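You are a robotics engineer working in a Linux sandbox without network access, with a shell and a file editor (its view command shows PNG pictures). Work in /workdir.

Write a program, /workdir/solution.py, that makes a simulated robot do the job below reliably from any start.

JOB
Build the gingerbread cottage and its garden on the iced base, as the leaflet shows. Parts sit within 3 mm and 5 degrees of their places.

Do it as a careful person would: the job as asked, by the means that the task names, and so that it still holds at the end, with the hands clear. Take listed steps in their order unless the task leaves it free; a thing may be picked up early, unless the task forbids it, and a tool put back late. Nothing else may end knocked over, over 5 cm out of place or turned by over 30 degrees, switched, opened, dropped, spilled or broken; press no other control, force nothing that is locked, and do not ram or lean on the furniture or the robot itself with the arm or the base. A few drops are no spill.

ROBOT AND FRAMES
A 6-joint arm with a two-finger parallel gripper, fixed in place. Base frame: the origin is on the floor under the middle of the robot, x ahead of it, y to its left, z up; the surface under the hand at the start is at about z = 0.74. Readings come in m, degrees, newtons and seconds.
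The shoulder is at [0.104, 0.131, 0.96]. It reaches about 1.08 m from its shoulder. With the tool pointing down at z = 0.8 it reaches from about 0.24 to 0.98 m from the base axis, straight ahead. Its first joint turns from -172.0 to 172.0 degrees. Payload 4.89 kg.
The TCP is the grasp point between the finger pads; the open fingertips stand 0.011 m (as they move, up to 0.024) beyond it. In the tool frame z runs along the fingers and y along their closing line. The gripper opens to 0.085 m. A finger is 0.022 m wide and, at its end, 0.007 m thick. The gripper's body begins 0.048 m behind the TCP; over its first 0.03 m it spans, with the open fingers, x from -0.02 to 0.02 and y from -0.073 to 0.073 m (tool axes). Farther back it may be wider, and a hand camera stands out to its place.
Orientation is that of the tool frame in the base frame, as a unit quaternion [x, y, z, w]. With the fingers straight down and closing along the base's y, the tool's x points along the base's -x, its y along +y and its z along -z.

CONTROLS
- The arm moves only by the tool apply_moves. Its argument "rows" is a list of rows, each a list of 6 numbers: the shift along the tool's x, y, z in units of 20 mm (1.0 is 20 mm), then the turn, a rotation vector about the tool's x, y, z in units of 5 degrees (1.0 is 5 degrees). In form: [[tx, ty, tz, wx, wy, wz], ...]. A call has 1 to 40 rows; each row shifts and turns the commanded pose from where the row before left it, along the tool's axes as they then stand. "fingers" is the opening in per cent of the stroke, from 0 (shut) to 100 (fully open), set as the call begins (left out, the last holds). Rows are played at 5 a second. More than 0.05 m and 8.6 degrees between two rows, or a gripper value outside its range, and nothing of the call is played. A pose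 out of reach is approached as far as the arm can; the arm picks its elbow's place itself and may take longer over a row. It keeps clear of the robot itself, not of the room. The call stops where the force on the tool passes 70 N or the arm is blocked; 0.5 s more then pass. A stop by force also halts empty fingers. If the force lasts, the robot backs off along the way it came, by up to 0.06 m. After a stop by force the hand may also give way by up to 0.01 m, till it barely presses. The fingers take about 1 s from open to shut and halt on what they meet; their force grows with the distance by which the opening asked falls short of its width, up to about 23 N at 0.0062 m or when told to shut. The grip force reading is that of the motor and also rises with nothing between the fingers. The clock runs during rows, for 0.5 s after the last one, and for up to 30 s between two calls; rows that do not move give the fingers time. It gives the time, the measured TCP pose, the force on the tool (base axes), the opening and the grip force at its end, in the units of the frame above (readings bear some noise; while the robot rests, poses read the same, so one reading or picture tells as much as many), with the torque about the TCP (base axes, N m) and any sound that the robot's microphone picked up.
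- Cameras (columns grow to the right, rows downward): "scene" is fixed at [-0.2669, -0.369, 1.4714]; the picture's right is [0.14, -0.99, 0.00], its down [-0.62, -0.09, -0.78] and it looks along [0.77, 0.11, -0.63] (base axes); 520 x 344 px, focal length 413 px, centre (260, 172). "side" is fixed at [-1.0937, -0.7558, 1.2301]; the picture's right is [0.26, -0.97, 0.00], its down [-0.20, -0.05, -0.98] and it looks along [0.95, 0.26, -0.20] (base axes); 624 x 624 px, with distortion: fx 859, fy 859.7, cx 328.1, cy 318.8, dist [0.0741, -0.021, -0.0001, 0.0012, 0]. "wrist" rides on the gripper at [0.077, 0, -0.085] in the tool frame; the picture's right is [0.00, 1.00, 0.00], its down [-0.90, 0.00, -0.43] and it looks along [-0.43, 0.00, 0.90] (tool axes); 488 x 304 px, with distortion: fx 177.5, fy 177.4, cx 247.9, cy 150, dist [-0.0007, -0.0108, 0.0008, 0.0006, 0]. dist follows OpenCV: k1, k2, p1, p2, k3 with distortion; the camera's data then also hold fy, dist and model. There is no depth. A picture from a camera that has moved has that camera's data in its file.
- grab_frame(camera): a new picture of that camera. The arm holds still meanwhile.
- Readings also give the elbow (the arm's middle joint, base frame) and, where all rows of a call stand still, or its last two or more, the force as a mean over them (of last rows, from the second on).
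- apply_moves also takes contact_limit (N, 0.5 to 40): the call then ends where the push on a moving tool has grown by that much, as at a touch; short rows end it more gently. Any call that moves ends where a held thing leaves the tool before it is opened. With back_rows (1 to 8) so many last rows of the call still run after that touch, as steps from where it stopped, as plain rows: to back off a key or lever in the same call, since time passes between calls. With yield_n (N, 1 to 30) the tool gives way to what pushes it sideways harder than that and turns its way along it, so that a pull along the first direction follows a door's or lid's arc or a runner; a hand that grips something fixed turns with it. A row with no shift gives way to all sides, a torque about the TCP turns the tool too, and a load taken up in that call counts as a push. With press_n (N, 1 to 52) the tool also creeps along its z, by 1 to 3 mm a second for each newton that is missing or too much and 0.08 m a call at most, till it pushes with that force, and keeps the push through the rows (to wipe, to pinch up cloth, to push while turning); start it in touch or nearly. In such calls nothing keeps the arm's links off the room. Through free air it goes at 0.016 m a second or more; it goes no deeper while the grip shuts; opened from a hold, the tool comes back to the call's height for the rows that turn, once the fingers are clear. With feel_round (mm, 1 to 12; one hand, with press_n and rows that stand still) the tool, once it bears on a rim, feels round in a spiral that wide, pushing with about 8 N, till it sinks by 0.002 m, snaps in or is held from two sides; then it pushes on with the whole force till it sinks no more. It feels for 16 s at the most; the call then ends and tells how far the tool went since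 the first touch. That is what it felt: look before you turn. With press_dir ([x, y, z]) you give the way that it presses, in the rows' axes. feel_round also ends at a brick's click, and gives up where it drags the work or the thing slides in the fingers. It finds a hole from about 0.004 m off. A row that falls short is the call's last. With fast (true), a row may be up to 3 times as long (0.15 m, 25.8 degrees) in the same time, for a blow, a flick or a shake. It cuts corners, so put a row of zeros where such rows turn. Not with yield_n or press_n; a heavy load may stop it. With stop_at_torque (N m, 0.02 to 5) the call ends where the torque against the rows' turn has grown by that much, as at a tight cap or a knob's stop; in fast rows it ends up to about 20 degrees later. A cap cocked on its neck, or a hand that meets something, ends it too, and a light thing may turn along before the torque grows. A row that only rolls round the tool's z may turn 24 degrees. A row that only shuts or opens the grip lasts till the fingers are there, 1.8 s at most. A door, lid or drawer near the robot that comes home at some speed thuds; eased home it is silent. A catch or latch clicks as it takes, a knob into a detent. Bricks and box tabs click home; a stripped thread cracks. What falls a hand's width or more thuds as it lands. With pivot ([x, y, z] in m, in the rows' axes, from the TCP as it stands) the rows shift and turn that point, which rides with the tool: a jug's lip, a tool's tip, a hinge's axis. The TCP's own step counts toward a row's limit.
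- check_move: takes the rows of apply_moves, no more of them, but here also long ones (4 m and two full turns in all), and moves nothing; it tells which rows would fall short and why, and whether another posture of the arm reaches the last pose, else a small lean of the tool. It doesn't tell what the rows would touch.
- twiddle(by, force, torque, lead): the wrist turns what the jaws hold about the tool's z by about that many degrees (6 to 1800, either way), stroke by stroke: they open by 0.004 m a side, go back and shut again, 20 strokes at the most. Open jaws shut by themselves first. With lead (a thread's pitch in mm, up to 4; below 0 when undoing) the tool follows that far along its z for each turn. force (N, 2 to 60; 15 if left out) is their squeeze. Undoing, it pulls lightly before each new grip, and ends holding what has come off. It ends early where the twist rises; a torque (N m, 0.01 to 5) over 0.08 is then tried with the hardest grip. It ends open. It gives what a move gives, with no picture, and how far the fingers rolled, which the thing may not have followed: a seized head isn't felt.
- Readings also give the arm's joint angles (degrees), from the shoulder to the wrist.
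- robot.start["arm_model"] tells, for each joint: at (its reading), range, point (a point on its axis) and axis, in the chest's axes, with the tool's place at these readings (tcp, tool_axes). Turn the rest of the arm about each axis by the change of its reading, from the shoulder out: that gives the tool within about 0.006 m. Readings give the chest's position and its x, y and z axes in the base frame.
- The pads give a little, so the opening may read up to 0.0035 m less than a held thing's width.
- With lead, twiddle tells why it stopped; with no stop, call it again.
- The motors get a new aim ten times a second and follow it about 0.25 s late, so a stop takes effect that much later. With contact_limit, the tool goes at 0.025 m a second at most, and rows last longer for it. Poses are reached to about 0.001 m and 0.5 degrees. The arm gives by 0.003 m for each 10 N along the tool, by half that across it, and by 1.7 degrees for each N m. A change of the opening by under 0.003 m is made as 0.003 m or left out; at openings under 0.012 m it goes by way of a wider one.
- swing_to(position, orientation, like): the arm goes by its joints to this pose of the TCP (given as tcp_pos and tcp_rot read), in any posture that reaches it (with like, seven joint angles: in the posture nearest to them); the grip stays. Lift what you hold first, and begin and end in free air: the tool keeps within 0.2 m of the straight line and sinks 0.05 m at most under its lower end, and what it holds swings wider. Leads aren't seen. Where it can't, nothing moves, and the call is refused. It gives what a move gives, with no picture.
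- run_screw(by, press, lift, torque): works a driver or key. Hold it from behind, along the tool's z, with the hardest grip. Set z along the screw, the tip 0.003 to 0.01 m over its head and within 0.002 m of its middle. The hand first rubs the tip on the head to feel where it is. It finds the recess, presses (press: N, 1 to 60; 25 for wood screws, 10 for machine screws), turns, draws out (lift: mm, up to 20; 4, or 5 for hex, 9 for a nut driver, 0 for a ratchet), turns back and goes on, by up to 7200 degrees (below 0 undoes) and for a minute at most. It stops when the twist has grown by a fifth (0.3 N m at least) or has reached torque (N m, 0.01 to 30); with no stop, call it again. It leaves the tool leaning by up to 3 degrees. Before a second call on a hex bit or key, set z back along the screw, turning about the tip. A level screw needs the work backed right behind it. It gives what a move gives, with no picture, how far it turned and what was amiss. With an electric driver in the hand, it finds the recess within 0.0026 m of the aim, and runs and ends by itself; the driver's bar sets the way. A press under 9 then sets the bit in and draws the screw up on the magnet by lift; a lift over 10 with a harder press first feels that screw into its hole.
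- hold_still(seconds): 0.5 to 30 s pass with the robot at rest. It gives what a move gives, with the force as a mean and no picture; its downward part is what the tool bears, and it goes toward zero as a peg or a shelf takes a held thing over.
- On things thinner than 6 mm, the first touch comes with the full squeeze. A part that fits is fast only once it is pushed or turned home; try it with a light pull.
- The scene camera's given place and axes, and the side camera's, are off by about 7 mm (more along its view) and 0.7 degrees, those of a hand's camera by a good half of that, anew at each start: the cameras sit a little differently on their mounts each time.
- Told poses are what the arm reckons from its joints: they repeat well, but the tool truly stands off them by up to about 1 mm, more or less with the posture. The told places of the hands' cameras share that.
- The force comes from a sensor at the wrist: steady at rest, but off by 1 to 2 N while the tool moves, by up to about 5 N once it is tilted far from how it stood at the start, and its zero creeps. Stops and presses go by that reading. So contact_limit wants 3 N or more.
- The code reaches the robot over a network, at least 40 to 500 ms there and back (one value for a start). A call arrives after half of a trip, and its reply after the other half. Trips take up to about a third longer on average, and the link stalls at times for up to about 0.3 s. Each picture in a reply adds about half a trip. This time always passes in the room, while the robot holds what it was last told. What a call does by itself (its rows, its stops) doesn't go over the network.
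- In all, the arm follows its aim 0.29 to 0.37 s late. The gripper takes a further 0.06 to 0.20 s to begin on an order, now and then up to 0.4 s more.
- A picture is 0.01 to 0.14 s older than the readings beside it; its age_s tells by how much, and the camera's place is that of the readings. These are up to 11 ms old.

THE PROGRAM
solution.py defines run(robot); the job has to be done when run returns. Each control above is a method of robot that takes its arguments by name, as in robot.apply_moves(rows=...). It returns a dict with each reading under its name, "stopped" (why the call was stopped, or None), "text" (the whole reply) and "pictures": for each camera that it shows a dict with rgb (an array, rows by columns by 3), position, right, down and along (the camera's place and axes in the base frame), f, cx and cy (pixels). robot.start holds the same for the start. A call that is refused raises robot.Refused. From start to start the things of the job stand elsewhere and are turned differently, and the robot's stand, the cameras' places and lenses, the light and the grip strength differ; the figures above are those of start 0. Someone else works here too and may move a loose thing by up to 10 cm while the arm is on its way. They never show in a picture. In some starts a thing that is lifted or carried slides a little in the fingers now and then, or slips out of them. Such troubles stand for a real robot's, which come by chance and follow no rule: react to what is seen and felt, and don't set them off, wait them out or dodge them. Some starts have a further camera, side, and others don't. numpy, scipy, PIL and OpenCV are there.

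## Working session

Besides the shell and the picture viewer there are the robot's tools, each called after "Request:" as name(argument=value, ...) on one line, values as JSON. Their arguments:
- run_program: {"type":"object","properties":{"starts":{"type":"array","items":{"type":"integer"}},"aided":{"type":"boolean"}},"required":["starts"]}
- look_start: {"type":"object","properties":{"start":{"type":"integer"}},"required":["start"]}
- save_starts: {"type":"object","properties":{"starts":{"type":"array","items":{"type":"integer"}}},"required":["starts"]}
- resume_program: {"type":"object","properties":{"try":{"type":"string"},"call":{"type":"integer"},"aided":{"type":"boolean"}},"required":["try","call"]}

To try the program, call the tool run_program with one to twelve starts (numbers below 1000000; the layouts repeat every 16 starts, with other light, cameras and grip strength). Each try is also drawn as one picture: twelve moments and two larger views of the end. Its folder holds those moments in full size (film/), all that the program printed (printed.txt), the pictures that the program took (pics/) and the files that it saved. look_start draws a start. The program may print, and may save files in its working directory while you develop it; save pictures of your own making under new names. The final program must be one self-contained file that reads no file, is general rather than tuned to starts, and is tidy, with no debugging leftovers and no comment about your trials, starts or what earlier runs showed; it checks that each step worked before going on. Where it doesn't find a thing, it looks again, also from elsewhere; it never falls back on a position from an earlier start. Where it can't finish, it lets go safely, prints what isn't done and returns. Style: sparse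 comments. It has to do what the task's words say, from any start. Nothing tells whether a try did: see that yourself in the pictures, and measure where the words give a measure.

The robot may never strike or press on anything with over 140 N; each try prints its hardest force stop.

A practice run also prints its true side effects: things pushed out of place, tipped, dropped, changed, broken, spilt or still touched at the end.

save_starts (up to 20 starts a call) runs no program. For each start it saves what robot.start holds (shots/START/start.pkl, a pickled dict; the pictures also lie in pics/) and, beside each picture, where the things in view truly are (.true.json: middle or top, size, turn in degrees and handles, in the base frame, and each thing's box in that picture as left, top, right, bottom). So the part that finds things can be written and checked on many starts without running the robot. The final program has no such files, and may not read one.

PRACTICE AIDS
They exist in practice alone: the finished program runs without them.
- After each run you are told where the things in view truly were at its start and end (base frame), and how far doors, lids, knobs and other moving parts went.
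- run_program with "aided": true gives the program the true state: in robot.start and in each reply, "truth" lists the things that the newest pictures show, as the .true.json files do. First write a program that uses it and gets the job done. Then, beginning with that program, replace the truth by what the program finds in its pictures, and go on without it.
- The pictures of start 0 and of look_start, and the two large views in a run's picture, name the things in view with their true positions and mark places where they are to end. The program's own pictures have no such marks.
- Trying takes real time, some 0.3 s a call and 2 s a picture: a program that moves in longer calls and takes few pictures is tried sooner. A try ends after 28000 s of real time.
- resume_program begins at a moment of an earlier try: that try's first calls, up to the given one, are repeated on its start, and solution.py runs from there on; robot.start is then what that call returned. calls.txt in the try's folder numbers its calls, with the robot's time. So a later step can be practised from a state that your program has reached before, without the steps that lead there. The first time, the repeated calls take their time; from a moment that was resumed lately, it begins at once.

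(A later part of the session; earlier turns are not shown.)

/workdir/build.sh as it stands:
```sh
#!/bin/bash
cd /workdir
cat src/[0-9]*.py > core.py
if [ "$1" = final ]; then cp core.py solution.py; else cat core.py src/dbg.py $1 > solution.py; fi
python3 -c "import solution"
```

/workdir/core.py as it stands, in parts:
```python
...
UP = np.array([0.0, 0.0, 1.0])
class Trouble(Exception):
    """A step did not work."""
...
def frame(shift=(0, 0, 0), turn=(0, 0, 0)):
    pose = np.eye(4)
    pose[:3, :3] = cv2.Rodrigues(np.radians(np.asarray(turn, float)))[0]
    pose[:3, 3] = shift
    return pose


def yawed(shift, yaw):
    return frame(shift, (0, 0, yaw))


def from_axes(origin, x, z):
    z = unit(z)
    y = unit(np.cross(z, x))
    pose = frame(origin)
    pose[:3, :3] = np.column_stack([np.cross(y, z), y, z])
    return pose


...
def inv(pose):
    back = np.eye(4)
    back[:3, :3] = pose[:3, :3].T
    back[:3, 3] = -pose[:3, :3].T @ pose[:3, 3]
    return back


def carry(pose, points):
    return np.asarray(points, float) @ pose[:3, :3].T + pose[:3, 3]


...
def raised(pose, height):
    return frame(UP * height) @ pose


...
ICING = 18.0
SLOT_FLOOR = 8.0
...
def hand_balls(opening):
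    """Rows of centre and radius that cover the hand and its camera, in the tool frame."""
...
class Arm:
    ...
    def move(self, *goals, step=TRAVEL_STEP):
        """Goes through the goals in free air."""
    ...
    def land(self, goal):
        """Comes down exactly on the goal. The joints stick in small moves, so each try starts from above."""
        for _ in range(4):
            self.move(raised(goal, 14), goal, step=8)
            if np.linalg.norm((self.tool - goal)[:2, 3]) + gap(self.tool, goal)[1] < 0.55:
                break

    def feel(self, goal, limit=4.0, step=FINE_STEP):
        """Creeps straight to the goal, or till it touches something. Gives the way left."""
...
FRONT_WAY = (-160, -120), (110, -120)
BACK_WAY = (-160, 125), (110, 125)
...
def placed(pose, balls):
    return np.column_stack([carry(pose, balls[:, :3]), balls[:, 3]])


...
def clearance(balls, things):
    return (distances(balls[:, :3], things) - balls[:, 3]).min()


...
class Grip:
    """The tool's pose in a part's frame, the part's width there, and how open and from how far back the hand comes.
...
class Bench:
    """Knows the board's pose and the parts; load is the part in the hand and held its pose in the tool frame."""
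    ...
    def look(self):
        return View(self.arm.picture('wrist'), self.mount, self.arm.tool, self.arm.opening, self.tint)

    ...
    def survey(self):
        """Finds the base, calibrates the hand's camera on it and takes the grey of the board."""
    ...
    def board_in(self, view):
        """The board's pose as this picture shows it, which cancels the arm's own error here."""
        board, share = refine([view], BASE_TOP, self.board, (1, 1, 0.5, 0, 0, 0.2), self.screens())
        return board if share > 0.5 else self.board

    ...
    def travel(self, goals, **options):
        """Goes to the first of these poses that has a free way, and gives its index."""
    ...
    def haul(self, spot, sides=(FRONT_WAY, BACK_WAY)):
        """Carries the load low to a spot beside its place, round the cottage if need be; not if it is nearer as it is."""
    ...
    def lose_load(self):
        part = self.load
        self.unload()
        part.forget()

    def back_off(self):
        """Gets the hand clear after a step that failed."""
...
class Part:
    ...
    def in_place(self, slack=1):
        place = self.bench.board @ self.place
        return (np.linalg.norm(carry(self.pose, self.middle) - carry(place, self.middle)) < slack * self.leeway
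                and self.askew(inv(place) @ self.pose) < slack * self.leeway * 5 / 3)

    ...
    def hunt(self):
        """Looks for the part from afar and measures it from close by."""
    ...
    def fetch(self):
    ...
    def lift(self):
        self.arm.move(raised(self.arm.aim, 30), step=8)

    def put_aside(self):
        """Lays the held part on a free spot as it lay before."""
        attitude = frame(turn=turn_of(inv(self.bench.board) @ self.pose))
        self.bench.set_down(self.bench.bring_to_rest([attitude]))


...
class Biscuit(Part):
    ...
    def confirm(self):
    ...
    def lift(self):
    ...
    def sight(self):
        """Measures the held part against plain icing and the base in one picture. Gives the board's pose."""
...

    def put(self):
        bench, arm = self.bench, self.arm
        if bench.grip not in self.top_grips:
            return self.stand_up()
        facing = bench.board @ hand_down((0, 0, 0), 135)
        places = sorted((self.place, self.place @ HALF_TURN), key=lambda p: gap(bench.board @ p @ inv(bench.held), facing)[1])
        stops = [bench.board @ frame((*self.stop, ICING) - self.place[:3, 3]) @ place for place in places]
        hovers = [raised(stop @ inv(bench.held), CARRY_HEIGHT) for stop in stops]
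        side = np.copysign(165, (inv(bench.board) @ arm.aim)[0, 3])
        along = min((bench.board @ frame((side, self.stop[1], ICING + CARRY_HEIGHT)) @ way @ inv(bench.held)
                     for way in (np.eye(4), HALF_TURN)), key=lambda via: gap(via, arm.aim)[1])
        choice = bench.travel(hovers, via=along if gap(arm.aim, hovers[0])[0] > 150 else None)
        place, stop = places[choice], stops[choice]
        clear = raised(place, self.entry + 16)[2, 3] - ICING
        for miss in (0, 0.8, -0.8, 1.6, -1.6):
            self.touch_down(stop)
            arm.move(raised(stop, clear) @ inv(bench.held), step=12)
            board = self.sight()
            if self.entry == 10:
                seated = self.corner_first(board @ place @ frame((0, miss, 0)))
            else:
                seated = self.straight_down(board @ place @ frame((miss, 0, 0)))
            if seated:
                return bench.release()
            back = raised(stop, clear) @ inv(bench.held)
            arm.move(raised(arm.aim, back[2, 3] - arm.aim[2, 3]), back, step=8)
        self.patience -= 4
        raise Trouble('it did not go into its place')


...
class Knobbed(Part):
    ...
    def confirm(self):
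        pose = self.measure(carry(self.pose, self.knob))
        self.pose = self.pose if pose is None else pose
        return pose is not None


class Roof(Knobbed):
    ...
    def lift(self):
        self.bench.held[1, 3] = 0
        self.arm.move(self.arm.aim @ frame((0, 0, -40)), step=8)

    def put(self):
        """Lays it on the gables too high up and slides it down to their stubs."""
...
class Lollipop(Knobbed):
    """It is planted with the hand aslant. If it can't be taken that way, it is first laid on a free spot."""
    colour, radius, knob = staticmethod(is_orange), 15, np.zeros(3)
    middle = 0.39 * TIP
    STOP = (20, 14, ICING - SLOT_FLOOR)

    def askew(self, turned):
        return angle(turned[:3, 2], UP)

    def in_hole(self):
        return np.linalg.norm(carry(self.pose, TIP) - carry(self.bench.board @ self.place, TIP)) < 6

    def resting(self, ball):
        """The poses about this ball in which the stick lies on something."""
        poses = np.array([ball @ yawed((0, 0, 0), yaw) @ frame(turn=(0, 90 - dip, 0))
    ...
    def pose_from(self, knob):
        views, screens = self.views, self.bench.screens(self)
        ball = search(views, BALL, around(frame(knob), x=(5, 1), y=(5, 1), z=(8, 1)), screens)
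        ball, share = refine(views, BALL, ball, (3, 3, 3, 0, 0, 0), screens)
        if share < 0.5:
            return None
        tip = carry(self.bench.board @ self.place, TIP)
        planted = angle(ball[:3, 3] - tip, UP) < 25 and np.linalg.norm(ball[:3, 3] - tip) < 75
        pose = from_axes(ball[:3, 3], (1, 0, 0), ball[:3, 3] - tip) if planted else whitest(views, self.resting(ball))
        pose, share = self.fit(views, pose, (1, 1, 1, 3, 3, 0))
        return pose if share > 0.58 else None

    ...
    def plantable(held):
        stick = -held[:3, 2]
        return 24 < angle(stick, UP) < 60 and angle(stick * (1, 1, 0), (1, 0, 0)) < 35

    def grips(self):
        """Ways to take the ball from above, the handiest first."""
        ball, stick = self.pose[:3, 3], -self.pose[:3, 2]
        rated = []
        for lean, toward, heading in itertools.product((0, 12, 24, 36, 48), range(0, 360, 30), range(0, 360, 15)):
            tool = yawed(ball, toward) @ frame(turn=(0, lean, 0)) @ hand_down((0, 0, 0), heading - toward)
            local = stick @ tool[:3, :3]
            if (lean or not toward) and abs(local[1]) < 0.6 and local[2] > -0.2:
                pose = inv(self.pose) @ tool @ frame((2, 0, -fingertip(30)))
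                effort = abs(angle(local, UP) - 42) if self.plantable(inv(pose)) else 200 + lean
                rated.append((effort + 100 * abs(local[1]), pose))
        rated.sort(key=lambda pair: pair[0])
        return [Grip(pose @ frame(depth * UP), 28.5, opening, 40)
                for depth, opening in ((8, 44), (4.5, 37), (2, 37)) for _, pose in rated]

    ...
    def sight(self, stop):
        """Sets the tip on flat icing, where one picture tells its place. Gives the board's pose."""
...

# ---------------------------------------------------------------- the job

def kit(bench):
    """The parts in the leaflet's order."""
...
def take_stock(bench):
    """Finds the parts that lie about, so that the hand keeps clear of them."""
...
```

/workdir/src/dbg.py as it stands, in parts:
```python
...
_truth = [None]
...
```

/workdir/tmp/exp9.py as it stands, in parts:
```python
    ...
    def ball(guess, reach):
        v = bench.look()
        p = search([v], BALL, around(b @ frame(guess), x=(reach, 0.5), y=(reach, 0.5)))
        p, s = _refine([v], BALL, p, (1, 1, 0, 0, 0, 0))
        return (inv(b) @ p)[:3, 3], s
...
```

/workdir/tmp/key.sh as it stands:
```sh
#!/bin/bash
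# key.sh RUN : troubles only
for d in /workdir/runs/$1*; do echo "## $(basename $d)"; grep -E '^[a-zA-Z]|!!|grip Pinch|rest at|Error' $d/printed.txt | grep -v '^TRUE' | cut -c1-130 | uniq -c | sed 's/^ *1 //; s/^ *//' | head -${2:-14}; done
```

```bash
cd /workdir && python3 tmp/ev.py 041 2>&1 | cut -c1-200; bash tmp/key.sh 041 30
```

```text
041_start12 door 1.5 loll 0.3/1 notc 0.7 poin 0.7 roofL 1.5 roofR 1.1 stic 1.7 wallL 1.1 wallR 0.4 wind 0.9
041_start17 door 1.4 loll 0.8/0 notc 0.6 poin 0.6 roofL 2.8 roofR 1.6 stic 1.3 wallL 1.5 wallR 0.9 wind 1.9
041_start21 door 0.8 loll 0.7/0 notc 1.1 poin 1.1 roofL 1.8 roofR 10.8 stic 1.6 wallL 1.3 wallR 1.9 wind 1.8
041_start22 door 1.8 loll 1.2/0 notc 0.3 poin 0.3 roofL 2.0 roofR 2.0 stic 0.8 wallL 1.1 wallR 0.7 wind 1.1
041_start23 door 0.3 loll 0.8/0 notc 0.6 poin 0.6 roofL 1.3 roofR 1.0 stic 1.1 wallL 0.2 wallR 0.6 wind 1.5
041_start24 door 1.1 loll 0.6/1 notc 0.5 poin 0.5 roofL 1.5 roofR 1.2 stic 1.4 wallL 1.3 wallR 0.6 wind 1.5
041_start25 door 1.2 loll 49.0/106 notc 0.4 poin 0.8 roofL 1.1 roofR 10.4 stic 78.3 wallL 2.1 wallR 1.6 wind 1.5
041_start26 door 1.2 loll 2.2/2 notc 1.4 poin 0.5 roofL 1.6 roofR 1.5 stic 1.7 wallL 1.0 wallR 0.8 wind 1.5
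041_start27 door 1.1 loll 1.7/3 notc 0.4 poin 1.4 roofL 0.7 roofR 0.6 stic 1.4 wallL 0.8 wallR 1.0 wind 0.6
041_start28 door 1.6 loll 0.3/0 notc 0.3 poin 0.3 roofL 2.5 roofR 2.5 stic 1.3 wallL 1.2 wallR 1.1 wind 1.4
door [-0.3  0.4  0. ] [0.7 0.9 0. ]
loll [-0.4  0.  -0.3] [0.7 0.7 0. ]
notc [-0.1  0.   0. ] [0.4 0.6 0. ]
poin [-0.1 -0.1  0. ] [0.5 0.6 0. ]
roofL [-0.6  0.9 -0. ] [0.9 1.1 0. ]
roofR [-0.2  0.8 -0. ] [0.8 1.1 0. ]
stic [-0.9 -0.2 -0.5] [0.6 0.7 0. ]
wallL [0.  0.3 0. ] [0.9 0.8 0. ]
wallR [-0.2  0.3  0. ] [0.8 0.6 0. ]
wind [-0.5  0.8  0. ] [0.8 0.7 0. ]
## 041_start12
The cottage and its garden are built.
END t=788 cpu 35 views 93 not done: []
## 041_start17
left roof: it is no longer there
!! t=737.6 ['stopped in row 2: the held thing left the tool; the commanded pose is now the measured one']
The cottage and its garden are built.
END t=820 cpu 40 views 115 not done: []
## 041_start21
2 lollipop: the fingers met something
The cottage and its garden are built.
END t=884 cpu 38 views 111 not done: []
## 041_start22
rest at [210.8, -7.8, 19.4] [52.7, 60.0, -70.9]
The cottage and its garden are built.
END t=704 cpu 35 views 90 not done: []
## 041_start23
The cottage and its garden are built.
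END t=633 cpu 34 views 78 not done: []
## 041_start24
The cottage and its garden are built.
END t=680 cpu 34 views 78 not done: []
## 041_start25
lollipop: the fingers met something
right roof: the fingers met something
10 right roof: it is no longer there
Stopped: the right roof could not be put in its place. Not done: right roof, candy stick, lollipop
END t=2078 cpu 212 views 261 not done: ['right roof', 'candy stick', 'lollipop']
## 041_start26
2 right roof: it is no longer there
The cottage and its garden are built.
END t=861 cpu 51 views 109 not done: []
## 041_start27
The cottage and its garden are built.
END t=646 cpu 35 views 79 not done: []
## 041_start28
rest at [-180.0, 75.0, 0.0] [-0.0, -0.0, -90.0]
window gable: it had turned in the fingers
rest at [-180.0, 75.0, 0.0] [-0.0, -0.0, -105.0]
grip Pinch w 9.9 [75.0, 20.7, 74.0] [-96.8, -116.4, 67.8] tilt 53
rest at [-180.0, 75.0, 0.0] [-0.0, -0.0, -120.0]
2 window gable: it did not go into its place
!! t=1102.4 ['stopped in row 3: the held thing left the tool; the commanded pose is now the measured one']
lollipop: the arm was stopped: stopped in row 3: the held thing left the tool; the commanded pose is now the measured one
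The cottage and its garden are built.
END t=1192 cpu 63 views 121 not done: []
```

```bash
cd /workdir && grep -n -E "roof|ROOF|stick" runs/041_start21/printed.txt | cut -c1-170
```

```text
9:== hunt left roof t=27 cpu 5 call 14
10:  fit#7 ROOF v[12, 13] 0.88 by [0.2, -0.3, 0.2] [0.0, 0.1, 0.5] at [239.9, -90.3, 0.2] [0.1, 0.1, -90.0]
11:== hunt right roof t=40 cpu 9 call 23
12:  fit#8 ROOF v[16, 17] 0.90 by [-0.4, -0.2, 0.1] [-0.1, 0.0, -0.7] at [239.9, 10.0, 0.1] [-0.0, 0.0, -89.7]
82:== confirm left roof t=239 cpu 18 call 127
83:== confirm left roof t=239 cpu 18 call 127
84:  fit#31 ROOF v[38, 39] 0.90 by [-0.2, 0.2, 0.1] [-0.0, 0.1, 0.6] at [239.7, -90.4, 0.1] [0.1, 0.1, -89.9]
85:== fetch left roof t=247 cpu 21 call 131
87:  fit#32 ROOF v[40] 0.99 by [-0.4, -0.0, 0.5] [-0.0, -0.0, -0.1] at [239.7, -90.0, 0.6] [0.0, 0.0, -90.0]
90:== put left roof t=262 cpu 21 call 138
95:== confirm left roof t=286 cpu 22 call 147
96:  fit#34 ROOF v[42] 0.75 by [-0.1, -0.2, 0.0] [-0.0, -0.0, 0.2] at [-58.1, 5.2, 107.9] [68.8, -0.0, -166.1]
97:== confirm right roof t=293 cpu 22 call 149
98:== confirm right roof t=293 cpu 22 call 149
99:  fit#35 ROOF v[43, 44] 0.86 by [-0.4, -0.3, 0.1] [-0.0, 0.1, -0.1] at [239.8, 9.6, 0.1] [0.1, 0.1, -90.1]
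100:== fetch right roof t=300 cpu 25 call 153
102:  fit#36 ROOF v[45] 0.99 by [-0.1, 0.0, 0.5] [-0.0, -0.2, 0.1] at [239.9, 9.7, 0.6] [-0.1, -0.1, -90.0]
105:== put right roof t=314 cpu 26 call 160
110:== confirm right roof t=334 cpu 26 call 169
111:  fit#38 ROOF v[47] 0.55 by [-0.2, -0.5, 0.0] [0.0, -0.0, 0.3] at [-2.0, 5.5, 108.0] [0.1, 45.0, 0.2]
112:== confirm candy stick t=340 cpu 26 call 171
114:== fetch candy stick t=344 cpu 26 call 173
119:== put candy stick t=353 cpu 26 call 179
124:== confirm candy stick t=370 cpu 27 call 186
217:== confirm left roof t=743 cpu 34 call 356
218:  fit#75 ROOF v[89] 0.70 by [0.2, -0.0, 0.0] [-0.0, -0.0, 0.2] at [-59.0, 5.0, 107.0] [68.8, -0.1, -166.2]
219:== confirm right roof t=745 cpu 35 call 358
220:  fit#76 ROOF v[90] 0.61 by [0.8, -0.8, 0.0] [-0.0, 0.0, -1.5] at [-2.7, 7.2, 108.7] [-0.0, 45.0, -0.0]
221:== confirm candy stick t=749 cpu 35 call 360
231:== confirm left roof t=779 cpu 36 call 373
232:  fit#80 ROOF v[95] 0.74 by [0.3, -0.2, 0.0] [-0.0, -0.0, 0.1] at [-59.8, 4.2, 106.2] [68.8, -0.1, -166.2]
233:== confirm right roof t=781 cpu 36 call 375
234:  fit#81 ROOF v[96] 0.59 by [0.6, -0.1, 0.0] [0.0, -0.0, -0.0] at [-2.9, 6.9, 108.9] [0.0, 45.0, -0.0]
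235:== confirm candy stick t=785 cpu 36 call 377
249:== confirm left roof t=851 cpu 38 call 405
250:  fit#88 ROOF v[106] 0.81 by [0.3, -0.1, 0.0] [-0.0, -0.0, 0.1] at [-59.8, 4.1, 106.3] [68.8, 0.0, -166.2]
251:== confirm right roof t=867 cpu 38 call 407
252:  fit#89 ROOF v[107] 0.65 by [0.5, -0.3, 0.0] [-0.0, -0.0, -0.3] at [-2.9, 6.7, 109.0] [-0.1, 45.0, -0.3]
253:== confirm candy stick t=871 cpu 38 call 409
```

```bash
cd /workdir && sed -n 100,128p runs/041_start21/printed.txt | cut -c1-170; cat tmp/ev.py; python3 - <<'E'
import pickle,sys
sys.path.insert(0,'/workdir')
from core import *
L=pickle.load(open('/workdir/runs/041_start21/log.pkl','rb'))
b=L['fits'][-1][6]
last=None
for i,T in enumerate(L['truth']):
    if i>44 and T:
        r=[np.round(carry(inv(b),np.array(t['centre'])*1000)).tolist()+[t['tilt']] for t in T if 'roof' in t['name']]
        if r!=last: print(i,r)
        last=r
E
S=3 python3 tmp/fits.py 041:21 38 89
```

```text
== fetch right roof t=300 cpu 25 call 153
  grip Grip w 18 [0.0, 0.0, 32.0] [-180.0, 0.0, 0.0] tilt 0
  fit#36 ROOF v[45] 0.99 by [-0.1, 0.0, 0.5] [-0.0, -0.2, 0.1] at [239.9, 9.7, 0.6] [-0.1, -0.1, -90.0]
  feel left 0.00 [ 0.2 -0.1 -0. ]  [-0.6 -0.3  0.2] w 39.6 g 0.0
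  grasped w 18.4 g 8.1 held [-0.1, 0.2, 32.2] [179.8, -0.0, -0.1]
== put right roof t=314 cpu 26 call 160
  T v46 true-est [10.2  0.1  9.6] tilt 45
  fit#37 BASE_TOP v[46] 0.00 by [0.0, 0.0, 0.0] [0.0, 0.0, 0.0] at [0.0, 0.0, 0.0] [0.0, 0.0, 0.0]
  feel left 6.22 [-0.2  0.1 -6.2] stop [ 0.  -0.4 -1. ] w 18.4 g 8.6
  feel left 0.00 [0.4 0.4 0.1]  [ 0.4 -0.3 -0.3] w 18.4 g 8.6
== confirm right roof t=334 cpu 26 call 169
  fit#38 ROOF v[47] 0.55 by [-0.2, -0.5, 0.0] [0.0, -0.0, 0.3] at [-2.0, 5.5, 108.0] [0.1, 45.0, 0.2]
== confirm candy stick t=340 cpu 26 call 171
  fit#39 STICK v[48] 0.89 by [-0.0, 0.1, -0.2] [0.1, -0.0, -0.0] at [355.0, -39.9, 19.8] [0.1, -0.0, -0.0]
== fetch candy stick t=344 cpu 26 call 173
  grip Grip w 12 [0.0, 0.0, 20.5] [-127.3, 127.3, 0.0] tilt 0
  fit#40 STICK v[48, 49] 0.83 by [-0.1, -0.2, -0.0] [-0.1, 0.0, -0.1] at [354.9, -40.1, 19.8] [-0.0, 0.0, -0.1]
  feel left 0.00 [-0.2  0.3 -0. ]  [ 0.5 -0.1  0.4] w 32.4 g 0.0
  grasped w 11.6 g 10.1 held [0.2, 0.1, 20.8] [-126.9, 127.5, 0.1]
== put candy stick t=353 cpu 26 call 179
  T v50 true-est [0.3 1.  3.6] tilt 15
  fit#41 STICK v[50] 0.35 by [0.1, 0.5, 0.3] [-0.0, -0.0, 0.0] at [-29.6, 5.3, 164.3] [-0.1, 0.1, -0.1]
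  fit#42 BASE_TOP v[50] 0.99 by [-0.1, -0.3, -0.2] [0.0, 0.0, -0.1] at [-0.1, -0.3, -0.2] [0.0, 0.0, -0.1]
  feel left 3.22 [-0.2 -0.2 -3.2] stop [ 0.1 -0.3 -0.1] w 11.6 g 9.6
== confirm candy stick t=370 cpu 27 call 186
  fit#43 STICK v[51] 0.74 by [0.7, -0.2, -0.1] [0.0, -0.0, 0.2] at [-30.3, 3.7, 143.4] [-0.0, 0.1, 0.1]
== confirm notched tree t=372 cpu 27 call 188
  fit#44 NOTCHED_TREE v[52] 0.67 by [0.3, 0.0, -0.1] [0.1, -0.0, -0.2] at [225.3, 105.0, -0.1] [0.1, -0.0, -0.2]
== fetch notched tree t=376 cpu 27 call 190
import sys,glob,pickle,numpy as np
sys.path.insert(0,'/workdir')
c=np.sqrt(.5); R=np.array([[-c,-c],[c,-c]])
NOM={'wall':[(-72,5,41),(12,5,41)],'window':[(-30,45,77)],'door':[(-30,-35,77)],'roof':[(-67.3,5,117.05),(7.3,5,117.05)],'stick':[(-30,5,142.5)],'notched':[(78,-35,49)],'pointed':[(78,-35,60)],'lollipop':[(82,52,48.3)]}
def snap(v,o): return o+35.355*round((v-o)/35.355)
def ev(things):
    base=[t for t in things if 'iced' in t['name']][0]['centre']
    b=np.array([snap(base[0]*1000,526.8),snap(base[1]*1000,-314.6)])
    out={}
    for t in things:
        for k,ps in NOM.items():
            if k in t['name']:
                p=np.array(t['centre'])*1000; p=np.r_[R@(p[:2]-b),p[2]-750]
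                i=int(np.argmin([np.linalg.norm(p-q) for q in ps])); out[k[:4]+('LR'[i] if len(ps)>1 else '')]=(p-ps[i],t.get('tilt',0),t['yaw'])
    return out
if __name__=='__main__':
    allo={}
    for d in sorted(sum([glob.glob('/workdir/runs/%s*'%a) for a in sys.argv[1:]],[])):
        L=pickle.load(open(d+'/log.pkl','rb')); last={}
        for ts in L['truth'][-8:]:
            if ts and any('iced' in t['name'] for t in ts): last.update(ev(ts))
        print(d.split('/')[-1],' '.join('%s %.1f%s'%(k,np.linalg.norm(v[0]),'/%d'%v[1] if k=='loll' else '') for k,v in sorted(last.items())))
        for k,v in last.items():
            if np.linalg.norm(v[0])<5: allo.setdefault(k,[]).append(v[0])
    for k,v in sorted(allo.items()): print(k,np.round(np.mean(v,0),1),np.round(np.std(v,0),1))
45 [[-65.0, 5.0, 119.0, 44], [242.0, 10.0, 15.0, 0]]
46 [[-65.0, 5.0, 119.0, 44], [21.0, 5.0, 148.0, 45]]
47 [[-67.0, 5.0, 119.0, 45], [9.0, 5.0, 120.0, 43]]
51 [[-66.0, 6.0, 119.0, 45], [9.0, 6.0, 119.0, 45]]
71 [[-67.0, 5.0, 119.0, 45], [9.0, 6.0, 119.0, 45]]
89 [[-67.0, 5.0, 119.0, 45], [8.0, 11.0, 119.0, 45]]
95 [[-68.0, 4.0, 119.0, 45], [7.0, 16.0, 119.0, 45]]
```

View /workdir/tmp/a.png

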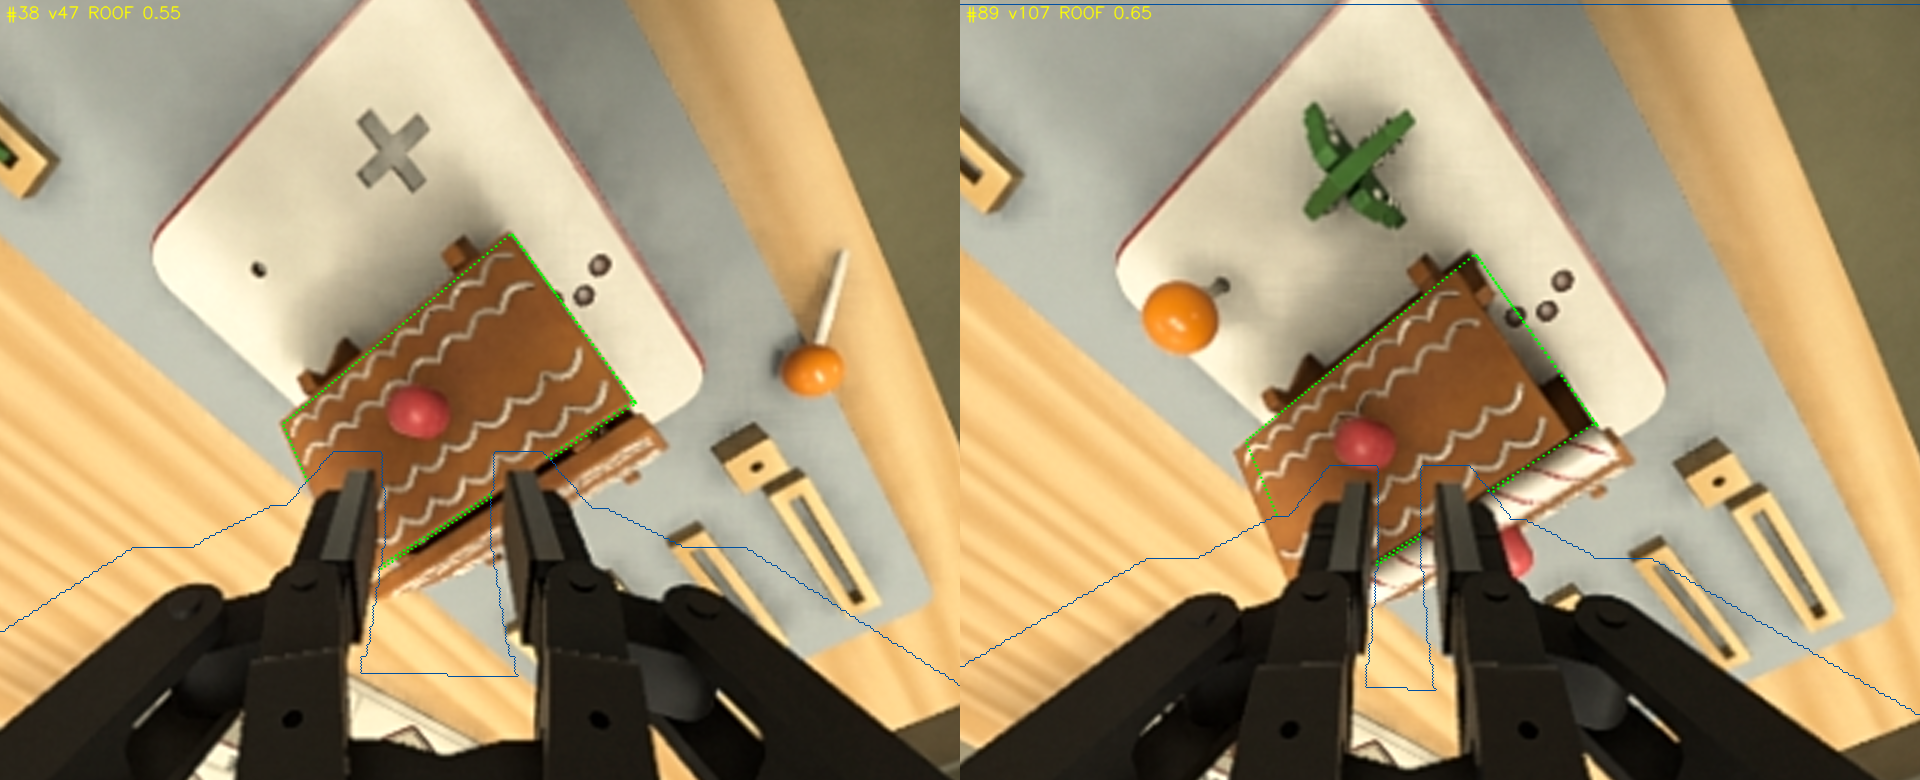

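```bash
cd /workdir && sed -n 166,250p runs/041_start21/printed.txt | grep -v "BASE_TOP\|STICK\|== confirm" | cut -c1-170
```

```text
  fit#57 BALL v[63] 0.65 by [0.1, 0.5, 0.1] [0.0, 0.0, -0.0] at [-152.4, -141.4, 15.3] [-77.9, 35.4, 110.3]
  feel left 0.00 [ 0.1 -0.1  0.5]  [-0.8  1.1  0. ] w 42.8 g 0.1
  grasped w 28.1 g 5.8 held [-2.1, 0.2, 15.4] [4.7, -133.6, 4.2]
== put lollipop t=498 cpu 30 call 256
  feel left 9.54 [-6.3 -0.6 -7.2] stop [-0.5 -1.6  0. ] w 28.1 g 5.8
  T v64 true-est [ 0.1 -0.  -0.2] tilt 2
  feel left 3.68 [-2.5 -0.5 -2.7] stop [-0.2 -1.2  0.4] w 28.1 g 5.7
  fit#59 LOLLIPOP v[65, 66] 0.91 by [0.3, 0.8, 1.1] [-2.2, -0.7, -0.0] at [71.8, 51.6, 74.3] [-1.2, -9.7, -0.2]
== straighten lollipop t=533 cpu 31 call 270
  feel left 0.00 [ 0.2  0.7 -0.3]  [ 0.4 -0.4  0.3] w 15.9 g 0.0
  fit#61 LOLLIPOP v[68, 69] 0.88 by [-0.5, 0.0, 0.7] [0.7, -0.9, -0.0] at [71.1, 41.6, 72.9] [9.7, -9.9, -0.0]
== straighten lollipop t=567 cpu 32 call 282
  feel left 0.00 [-0.8 -0.5  0.1]  [-0.6  0.2 -0.1] w 15.9 g 0.0
  fit#63 LOLLIPOP v[71, 72] 0.90 by [-0.4, 1.0, 0.4] [-1.7, -0.9, 0.0] at [82.8, 62.2, 73.7] [-9.7, 0.1, 0.1]
== straighten lollipop t=593 cpu 32 call 293
  feel left 0.00 [-0.2  0.2 -0.3]  [-0.5  0.1 -0.4] w 15.9 g 0.1
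  fit#65 LOLLIPOP v[74, 75] 0.92 by [-0.4, 0.4, 0.4] [-1.1, 0.5, -0.0] at [90.8, 62.7, 72.9] [-10.1, 8.5, 0.0]
== straighten lollipop t=621 cpu 32 call 304
  feel left 0.00 [-0.2  0.3  0.5]  [0.  0.4 0.1] w 15.9 g 0.0
  fit#67 LOLLIPOP v[77, 78] 0.93 by [-1.3, 0.1, 0.8] [-0.6, -1.0, -0.0] at [71.4, 47.4, 73.8] [3.4, -9.0, -0.1]
== straighten lollipop t=642 cpu 33 call 315
  feel left 0.00 [ 0.6  0.9 -0.2]  [-0.4 -0.4  0. ] w 15.9 g 0.1
  fit#69 LOLLIPOP v[80, 81] 0.93 by [0.0, 0.0, 1.0] [0.6, -0.4, -0.0] at [71.6, 41.6, 73.3] [9.6, -9.4, 0.0]
== straighten lollipop t=673 cpu 33 call 327
  feel left 0.00 [-0.4 -1.1 -0.5]  [-1.1 -0.4 -0.2] w 15.9 g 0.0
  fit#71 LOLLIPOP v[83, 84] 0.93 by [-0.4, 0.7, 0.9] [-0.7, -0.1, -0.0] at [71.1, 42.2, 73.3] [8.3, -9.1, -0.1]
== straighten lollipop t=700 cpu 34 call 338
  feel left 0.00 [-0.  -0.3 -0.5]  [-0.8 -0.2  0.4] w 15.9 g 0.0
  fit#73 LOLLIPOP v[86, 87] 0.91 by [0.9, 0.6, 0.9] [0.1, -0.2, -0.0] at [71.3, 44.5, 73.6] [7.1, -10.2, -0.0]
== straighten lollipop t=726 cpu 34 call 349
  feel left 11.89 [ -0.6  -0.8 -11.9] stop [-0.9 -0.5 -0.1] w 15.9 g 0.0
lollipop: the fingers met something
  feel left 0.00 [-0.5 -0.1  0. ]  [-1.1  0.3 -0.1] w 42.8 g 0.0
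  feel left 0.00 [-0.3 -0.1 -0.2]  [-0.1  0.4  0.3] w 42.8 g 0.0
  fit#75 ROOF v[89] 0.70 by [0.2, -0.0, 0.0] [-0.0, -0.0, 0.2] at [-59.0, 5.0, 107.0] [68.8, -0.1, -166.2]
  fit#76 ROOF v[90] 0.61 by [0.8, -0.8, 0.0] [-0.0, 0.0, -1.5] at [-2.7, 7.2, 108.7] [-0.0, 45.0, -0.0]
  fit#78 LOLLIPOP v[92, 93] 0.87 by [0.5, -0.1, 1.2] [0.6, -0.4, -0.0] at [70.8, 43.7, 73.8] [7.6, -10.4, 0.0]
== straighten lollipop t=761 cpu 35 call 366
  feel left 11.91 [ -0.4  -0.4 -11.9] stop [-0.2 -0.2  0.1] w 15.6 g 0.0
lollipop: the fingers met something
  feel left 0.00 [ 0.1 -0.1 -0.8]  [-0.2 -0.5  0. ] w 42.8 g 0.0
  feel left 0.00 [0.1 0.  0.4]  [-0.5  0.1 -1.7] w 42.8 g 0.0
  fit#80 ROOF v[95] 0.74 by [0.3, -0.2, 0.0] [-0.0, -0.0, 0.1] at [-59.8, 4.2, 106.2] [68.8, -0.1, -166.2]
  fit#81 ROOF v[96] 0.59 by [0.6, -0.1, 0.0] [0.0, -0.0, -0.0] at [-2.9, 6.9, 108.9] [0.0, 45.0, -0.0]
  fit#83 LOLLIPOP v[98, 99] 0.83 by [0.3, -0.5, 0.9] [0.3, 0.8, 0.0] at [70.7, 40.0, 72.8] [10.3, -9.2, 0.1]
== straighten lollipop t=797 cpu 37 call 383
  feel left 0.00 [ 0.1 -0.5 -0.1]  [-0.4 -0.3 -0.5] w 15.6 g 0.1
  fit#85 LOLLIPOP v[101, 102] 0.94 by [-0.5, 0.1, 0.9] [1.2, -0.8, -0.0] at [71.1, 41.7, 73.2] [10.2, -9.8, 0.0]
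== straighten lollipop t=824 cpu 37 call 394
  feel left 0.00 [-0.4 -0.3 -0.9]  [-1.2  0.5 -0.8] w 15.6 g 0.2
  fit#87 LOLLIPOP v[104, 105] 0.93 by [0.2, -0.2, 0.7] [-0.1, -0.9, 0.0] at [82.2, 51.8, 74.7] [-0.1, -0.9, 0.0]
  fit#88 ROOF v[106] 0.81 by [0.3, -0.1, 0.0] [-0.0, -0.0, 0.1] at [-59.8, 4.1, 106.3] [68.8, 0.0, -166.2]
```

```bash
cd /workdir && n=$(grep -n "== put lollipop" runs/041_start25/printed.txt | head -1 | cut -d: -f1); sed -n "$n,\$p" runs/041_start25/printed.txt | grep -v "BASE_TOP\|== confirm" | head -90 | cut -c1-170
```

```text
== put lollipop t=552 cpu 32 call 267
  feel left 9.45 [-5.8 -4.3 -6.1] stop [-0.1 -0.4  1.4] w 28.3 g 9.1
  T v64 true-est [-0.3  0.1 -0.9] tilt 3
  feel left 4.00 [-2.5 -1.8 -2.6] stop [-0.2 -0.3  0.5] w 28.3 g 9.2
  fit#59 LOLLIPOP v[65, 66] 0.76 by [1.1, 0.2, 1.0] [-0.3, -0.1, -0.0] at [71.5, 44.1, 73.7] [6.7, -10.1, -0.0]
== straighten lollipop t=592 cpu 36 call 283
  feel left 5.14 [-0.9 -0.7 -5.1] stop [ 0.4 -0.7  0.3] w 15.1 g 0.1
lollipop: the fingers met something
  feel left 0.00 [-0.2 -0.5 -0.9]  [-0.8 -0.7 -0.3] w 42.4 g 0.0
  feel left 0.00 [-1.  -0.2 -0.3]  [-0.6 -0.9 -0.3] w 42.4 g 0.1
  fit#61 ROOF v[68] 0.63 by [-0.9, -0.2, 0.0] [-0.0, -0.0, 0.1] at [-57.5, 4.2, 108.5] [68.8, -0.1, -166.2]
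  fit#62 ROOF v[69] 0.61 by [0.6, 0.1, 0.0] [0.0, -0.0, -1.0] at [-2.8, 8.1, 108.8] [0.2, 45.0, 0.5]
  fit#63 ROOF v[69, 70] 0.70 by [1.0, 0.8, -0.1] [-0.0, 0.0, -1.3] at [-2.7, 9.8, 108.6] [0.0, 45.0, 0.2]
  fit#64 ROOF v[71, 72] 0.36 by [-0.4, -0.3, 0.6] [-1.0, 1.0, -0.1] at [18.3, 9.7, 107.0] [-62.8, -0.9, 167.8]
  fit#65 ROOF v[71, 73] 0.27 by [0.0, -0.7, -0.2] [-0.0, -0.1, 0.6] at [6.8, 8.2, 100.1] [-13.0, -11.8, -176.7]
  fit#66 ROOF v[72, 73] 0.62 by [-0.9, -0.3, -0.0] [0.1, 0.0, -1.1] at [-2.6, 9.8, 108.6] [68.7, 0.3, 166.0]
  fit#67 ROOF v[72, 73] 0.63 by [-2.3, -0.3, -1.1] [-0.8, -4.4, 1.0] at [-2.6, 8.8, 110.6] [-67.7, -1.4, -166.3]
== fetch right roof t=636 cpu 48 call 302
  grip Grip w 18 [0.0, 0.0, 32.0] [-180.0, 0.0, 0.0] tilt 44
  fit#68 ROOF v[74] 0.60 by [-0.5, -0.8, 0.1] [-0.1, 0.1, -0.1] at [-2.2, 9.5, 110.3] [-67.6, -1.4, -166.5]
  feel left 0.00 [ 0.1 -0.   0. ]  [ 0.  -1.   0.2] w 39.1 g 0.2
  grasped w 18.4 g 9.5 held [-0.1, 0.0, 32.0] [-179.8, 0.1, -0.0]
== put right roof t=656 cpu 48 call 309
  T v75 true-est [ 9.5 -0.2  7.6] tilt 46
  feel left 12.47 [  0.4   0.6 -12.5] stop [-0.5 -0.6 -0.6] w 18.4 g 9.4
  feel left 0.00 [ 0.1  0.3 -0.4]  [-0.3 -0.3  0.3] w 18.4 g 9.3
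  fit#70 ROOF v[76] 0.53 by [0.3, -0.3, -0.0] [-0.0, 0.0, -1.4] at [-3.8, 6.7, 109.8] [-0.6, 45.0, -1.4]
  fit#71 ROOF v[76, 77] 0.36 by [0.2, -0.0, 0.0] [0.0, -0.0, -1.0] at [-4.5, 7.0, 110.5] [-0.4, 45.0, -0.9]
  fit#72 ROOF v[79, 80] 0.35 by [0.3, 0.5, 0.3] [-0.4, 0.2, -0.3] at [48.6, -5.8, 72.8] [34.3, 73.2, 145.1]
  fit#73 ROOF v[79, 81] 0.64 by [-0.2, -0.8, -0.2] [-0.2, 0.8, -0.3] at [44.3, 9.5, 72.9] [70.5, 19.2, 137.0]
== fetch right roof t=697 cpu 56 call 329
  grip Grip w 18 [0.0, 0.0, 32.0] [68.9, 166.3, -0.0] tilt 55
  fit#74 ROOF v[82] 0.53 by [-0.7, -0.4, 0.2] [-0.1, -0.2, -1.3] at [44.9, 9.6, 72.4] [70.1, 19.8, 135.8]
  feel left 0.00 [ 0.1  0.3 -0.2]  [ 0.  -1.7  0.2] w 39.6 g 0.1
  grasped w 18.4 g 9.8 held [0.6, 0.1, 32.3] [-68.8, -166.1, -0.1]
== put right roof t=715 cpu 56 call 336
  T v83 true-est [ 7.  -0.2  8.1] tilt 51
  feel left 12.07 [ -0.3   0.2 -12.1] stop [-0.2  0.1  0.8] w 18.0 g 9.4
  feel left 9.11 [ 6.5 -6.4 -1.3] stop [ 0.1 -1.1  1.5] w 18.4 g 9.0
  fit#76 ROOF v[84] 0.46 by [0.0, 0.0, 0.0] [0.0, -0.0, -1.2] at [-3.9, 7.0, 109.9] [-0.5, 45.0, -1.2]
  fit#77 ROOF v[84, 85] 0.30 by [0.2, 0.2, -0.0] [-0.0, 0.0, -0.5] at [-3.8, 7.2, 109.8] [-0.2, 45.0, -0.5]
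  fit#78 ROOF v[87, 88] 0.36 by [0.2, 0.9, -0.0] [-0.0, 0.0, -0.1] at [50.5, 8.8, 55.5] [55.8, 18.0, 134.8]
  fit#79 ROOF v[87, 88] 0.50 by [-0.1, 0.3, 0.1] [0.8, -1.0, 0.2] at [51.7, 9.3, 61.1] [51.0, 16.8, 135.2]
  fit#80 ROOF v[87, 89] 0.39 by [1.1, -1.0, 0.0] [-0.1, 0.0, 0.4] at [50.0, 11.0, 56.0] [55.0, 18.8, 132.9]
  fit#81 ROOF v[87, 89] 0.58 by [0.7, 0.7, -0.1] [0.5, 0.6, -0.1] at [51.2, 7.5, 63.8] [50.5, 22.1, 134.8]
== fetch right roof t=765 cpu 68 call 356
  grip Grip w 18 [0.0, 0.0, 32.0] [68.9, 166.3, -0.0] tilt 42
  fit#82 ROOF v[90] 0.57 by [0.8, 0.5, 0.0] [-0.0, -0.0, 0.9] at [50.5, 7.6, 64.5] [50.9, 21.7, 135.6]
  feel left 4.16 [ 0.1  0.4 -4.2] stop [-1.7 -1.   1.3] w 39.6 g 0.1
right roof: the fingers met something
  feel left 0.00 [-0.1 -0.  -0.5]  [ 0.2 -0.2 -0.2] w 39.6 g 0.0
  feel left 0.00 [ 0.1  0.1 -0.9]  [-0.5 -0.7  0.2] w 39.6 g 0.1
  fit#83 ROOF v[91] 0.60 by [0.2, 0.4, 0.0] [-0.0, -0.0, -0.0] at [-59.0, 4.6, 107.0] [68.8, 0.0, -166.3]
  fit#84 ROOF v[92, 93] 0.30 by [-0.7, 0.5, -0.6] [-0.2, 0.4, -0.4] at [56.4, 4.4, 62.8] [-32.0, -10.4, -157.0]
  fit#85 ROOF v[92, 94] 0.25 by [-0.3, 0.0, -0.4] [0.7, -0.1, -0.2] at [57.0, 6.0, 58.7] [-27.5, -7.4, -158.1]
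  fit#86 ROOF v[93, 94] 0.29 by [-0.3, -0.7, -0.2] [1.2, -0.0, -0.7] at [52.7, 10.3, 70.0] [-72.4, 19.4, -113.5]
  fit#87 ROOF v[92, 95] 0.28 by [0.1, -0.5, 0.3] [0.9, -0.3, -0.3] at [54.3, 7.3, 62.0] [-34.6, 1.6, -150.0]
  fit#88 ROOF v[93, 95] 0.26 by [0.1, 0.2, 0.1] [-0.2, 0.3, -0.4] at [54.1, 2.3, 64.6] [-61.7, -22.1, -144.5]
  fit#89 ROOF v[94, 95] 0.29 by [-1.0, 0.4, 0.9] [-0.2, 0.1, 0.1] at [75.7, 11.8, 61.4] [59.1, -15.8, -124.1]
== hunt right roof t=813 cpu 89 call 373
  fit#90 ROOF v[100, 101] 0.55 by [0.2, -0.3, -0.4] [0.2, -0.6, 0.4] at [51.7, 8.4, 66.6] [52.0, 21.1, 134.6]
== fetch right roof t=845 cpu 94 call 386
  grip Grip w 18 [0.0, 0.0, 32.0] [-166.3, 68.9, 0.0] tilt 43
  fit#91 ROOF v[102] 0.72 by [-0.8, -1.1, -0.2] [-0.0, -0.0, 0.3] at [52.5, 8.8, 65.6] [52.1, 20.9, 134.8]
  feel left 1.56 [ 0.   0.1 -1.6] stop [-0.5 -1.2  1.2] w 39.6 g 0.1
  grasped w 18.4 g 9.4 held [-0.1, 0.3, 33.8] [166.1, -68.9, 0.5]
== put right roof t=869 cpu 94 call 393
  T v103 true-est [10.2  1.3  9.8] tilt 50
  feel left 2.85 [ 0.6 -0.8 -2.8] stop [-0.8 -1.3  0.3] w 18.4 g 9.5
  feel left 8.35 [ 6.1 -5.7 -0.8] stop [0.4 0.7 0.6] w 18.4 g 9.2
  fit#93 ROOF v[104] 0.44 by [0.0, -0.3, 0.0] [0.0, -0.0, 0.2] at [-1.1, 4.7, 107.2] [0.1, 45.0, 0.2]
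  fit#94 ROOF v[104, 105] 0.45 by [0.1, -0.4, 0.0] [-0.0, -0.0, 0.2] at [-1.1, 4.6, 107.1] [0.0, 45.0, 0.2]
  fit#95 ROOF v[106, 107] 0.82 by [-0.2, 0.2, 0.0] [-0.0, 0.0, -0.1] at [-8.9, 4.4, 114.9] [-68.7, 0.3, -166.0]
== fetch right roof t=903 cpu 98 call 409
  grip Grip w 18 [0.0, 0.0, 32.0] [-180.0, 0.0, 0.0] tilt 45
  fit#96 ROOF v[108] 0.96 by [-0.9, -0.1, 0.5] [-0.1, -0.0, 0.2] at [-7.9, 4.4, 114.6] [-68.7, 0.4, -165.9]
  feel left 0.00 [ 0.5  0.1 -0.1]  [-0.5 -0.1  0.4] w 39.6 g 0.0
  grasped w 18.4 g 9.1 held [-0.3, -0.1, 32.3] [179.9, 0.0, -0.0]
== put right roof t=922 cpu 99 call 416
  T v109 true-est [ 9.5 -0.5  9.9] tilt 45
  feel left 5.23 [ 0.  -0.4 -5.2] stop [-0.4 -1.  -0.7] w 18.4 g 9.2
  feel left 9.50 [ 9.5 -0.  -0.4] stop [-0.9 -0.2 -0.6] w 18.4 g 9.5
  fit#98 ROOF v[110] 0.47 by [0.2, -0.6, 0.0] [0.0, -0.0, 0.1] at [-1.0, 4.4, 107.0] [0.1, 45.0, 0.1]
  fit#99 ROOF v[110, 111] 0.46 by [0.1, 0.2, 0.0] [-0.0, -0.0, -0.0] at [-1.1, 4.2, 107.1] [-0.0, 45.0, -0.0]
  fit#100 ROOF v[112, 113] 0.81 by [-0.5, 0.3, 0.0] [0.0, 0.0, -0.5] at [-8.7, 4.2, 114.7] [-68.9, 0.0, -166.3]
== fetch right roof t=952 cpu 102 call 432
  grip Grip w 18 [0.0, 0.0, 32.0] [0.0, 180.0, 0.0] tilt 45
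  fit#101 ROOF v[114] 0.65 by [1.3, 0.1, 0.4] [0.0, -0.0, 0.0] at [-9.3, 4.1, 115.9] [-68.9, -0.0, -166.2]
right roof: it is no longer there
  feel left 0.00 [0.1 0.2 0. ]  [-0.2 -0.3 -0.4] w 39.6 g 0.0
```

```bash
cd /workdir && cp -r src tmp/src_041 && python3 - <<'E'
def sub(path, old, new):
    s=open(path).read(); assert s.count(old)==1,(path,old,s.count(old)); open(path,'w').write(s.replace(old,new))
P='src/50_parts.py'
s=open(P).read()
a=s.index("    def put(self):\n        bench, arm = self.bench, self.arm\n        if not self.plantable")
b=s.index("# ---------------------------------------------------------------- the job")
new='''    def stances(self, held):
        """Its place in each turn that leaves the hand room; those with the hand beyond the base's far corner first."""
        bench = self.bench
        places = sorted((self.place @ yawed((0, 0, 0), yaw) for yaw in range(0, 360, 15)),
                        key=lambda place: (place @ inv(held))[:2, 2] @ (1, 0.9))
        things, balls = bench.things(self), hand_balls(44)
        return [place for place in places if clearance(placed(bench.board @ place @ inv(held), balls), things) > 10]

    def put(self):
        bench, arm = self.bench, self.arm
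        if not self.plantable(bench.held) or bench.grip.opening < 44:
            return self.put_aside()
        bench.haul((185, 20), (BACK_WAY, FRONT_WAY))
        places = self.stances(bench.held)
        stops = [bench.board @ frame(self.STOP) @ place for place in places]
        choice = bench.travel([raised(stop, 20) @ inv(bench.held) for stop in stops])
        board = self.sight(stops[choice])
        for miss in ((0, 0), (3, 0), (-3, 0), (0, 3), (0, -3)):
            goal = board @ frame((*miss, 0)) @ places[choice] @ inv(bench.held)
            arm.move(raised(arm.aim, 8), step=6)
            arm.land(raised(goal, 16))
            if arm.feel(raised(goal, -4), 3) < 7:
                return self.lodge(board, places[choice])
        self.put_aside()
        raise Trouble('it did not go into its hole')

    def lodge(self, board, place):
        """The square hole has play: the stick stays upright only where it leans very slightly into a corner."""
        bench, arm = self.bench, self.arm
        corner = np.where((place @ inv(bench.held))[:3, 2] < 0, 1, -1) * (1, 1, 0)
        slant = frame(turn=LEAD * np.cross(corner, UP))
        goal = board @ frame(place[:3, 3] + SHIFT * corner) @ slant @ frame(-place[:3, 3]) @ place @ inv(bench.held)
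        goal = raised(goal, (arm.aim @ bench.held - goal @ bench.held)[2, 3])
        arm.move(goal, step=0.7)
        bench.release()

    def straighten(self):
        bench, arm = self.bench, self.arm
        self.fetch()
        board = bench.board_in(bench.look())
        place = self.place @ bench.grip.pose @ self.HELD @ inv(bench.grip.pose @ self.HELD)
        arm.move(board @ place @ inv(bench.held), step=2)
        self.lodge(board, place)

    def work(self):
        if self.bench.load is not self and self.in_hole():
            self.straighten()
        else:
            super().work()


LEAD, SHIFT = 1.5, 1.6


'''
new=new.replace("        place = self.place @ bench.grip.pose @ self.HELD @ inv(bench.grip.pose @ self.HELD)\n        arm.move(board @ place @ inv(bench.held), step=2)\n        self.lodge(board, place)","        arm.move(board @ self.place @ inv(bench.held), step=2)\n        self.lodge(board, self.place)")
open(P,'w').write(s[:a]+new+s[b:])
sub(P,"    STOP = (20, 14, ICING - SLOT_FLOOR)\n","    STOP = (20, 14, ICING - SLOT_FLOOR)\n    HELD = frame((-2, 0, 15), (0, -140, 0))\n")
sub(P,'''        """Ways to take the ball from above, the handiest first."""
''','''        """Ways to take the ball from above, the handiest first."""
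        if self.in_hole():
            return [Grip(inv(self.place) @ place @ inv(self.HELD), 28.5, 44, 40) for place in self.stances(self.HELD)]
''')
sub(P,'''        self.bench.held[1, 3] = 0
        super().lift()
''','''        self.bench.held[1, 3] = 0
        if not self.in_hole():
            super().lift()
''')
sub(P,"from_axes(ball[:3, 3], (1, 0, 0), ball[:3, 3] - tip)","from_axes(ball[:3, 3], self.bench.board[:3, 0], ball[:3, 3] - tip)")
E
cat > tmp/lodge.py <<'E'
def _run(robot):
    global LEAD, SHIFT
    b = Bench(robot); arm = b.arm
    b.survey(); b.parts = kit(b)
    take_stock(b)
    lol = b.parts[-1]
    def report():
        t = [t for t in _truth[0] if 'orange lolli' in t['name']][0]
        base = [t for t in _truth[0] if 'iced' in t['name']][0]
        c = (np.array(t['centre']) - base['centre']) * 1000 @ b.board[:3, :3] - (82, 52, 0)
        print('RES lead %.1f shift %.1f' % (LEAD, SHIFT), 'true', np.round(c[:2], 1), 'tilt', t['tilt'], '| est ball', np.round((inv(b.board @ lol.place) @ lol.pose)[:2, 3], 1), 'ok' if lol.in_place() else '', _last[0])
    _last = [None]
    rel = b.release
    def release():
        _last[0] = 'at', np.round((inv(b.board @ lol.place) @ arm.tool @ b.held)[:3, 3], 1).tolist(), 'F', arm.force.tolist(), 'dir', np.round((inv(b.board) @ arm.tool)[:2, 2], 1).tolist()
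        rel()
    b.release = release
    for k in range(12):
        try:
            if b.load is None:
                if lol.pose is None or not lol.confirm(): lol.hunt()
                if lol.in_hole(): break
            lol.work()
        except Trouble as t:
            print('lollipop:', t)
            if isinstance(t, Slipped): b.lose_load()
            b.back_off()
    report()
    for p in b.parts[4:-1]: p.pose = b.board @ p.place
    for LEAD, SHIFT in [(1.5, 1.6), (1.5, 0.9), (1.5, 2.3), (0, 1.6), (3, 1.6)] * 3:
        try:
            lol.straighten()
        except Trouble as t:
            print('lollipop:', t); b.back_off()
        lol.confirm(); report()
E
./build.sh tmp/lodge.py && python3 -c "
from core import *
print(np.round(inv(frame((-12.3,1.4,9.9),(6,135.7,-3.9))),2)); print(np.round(Lollipop.HELD,2), Lollipop.plantable(Lollipop.HELD))"
```

```text
[[-0.71  0.06 -0.7  -1.97]
 [ 0.1   1.   -0.02 -0.03]
 [ 0.69 -0.08 -0.72 15.73]
 [ 0.    0.    0.    1.  ]]
[[-0.77 -0.   -0.64 -2.  ]
 [ 0.    1.   -0.    0.  ]
 [ 0.64  0.   -0.77 15.  ]
 [ 0.    0.    0.    1.  ]] True
```

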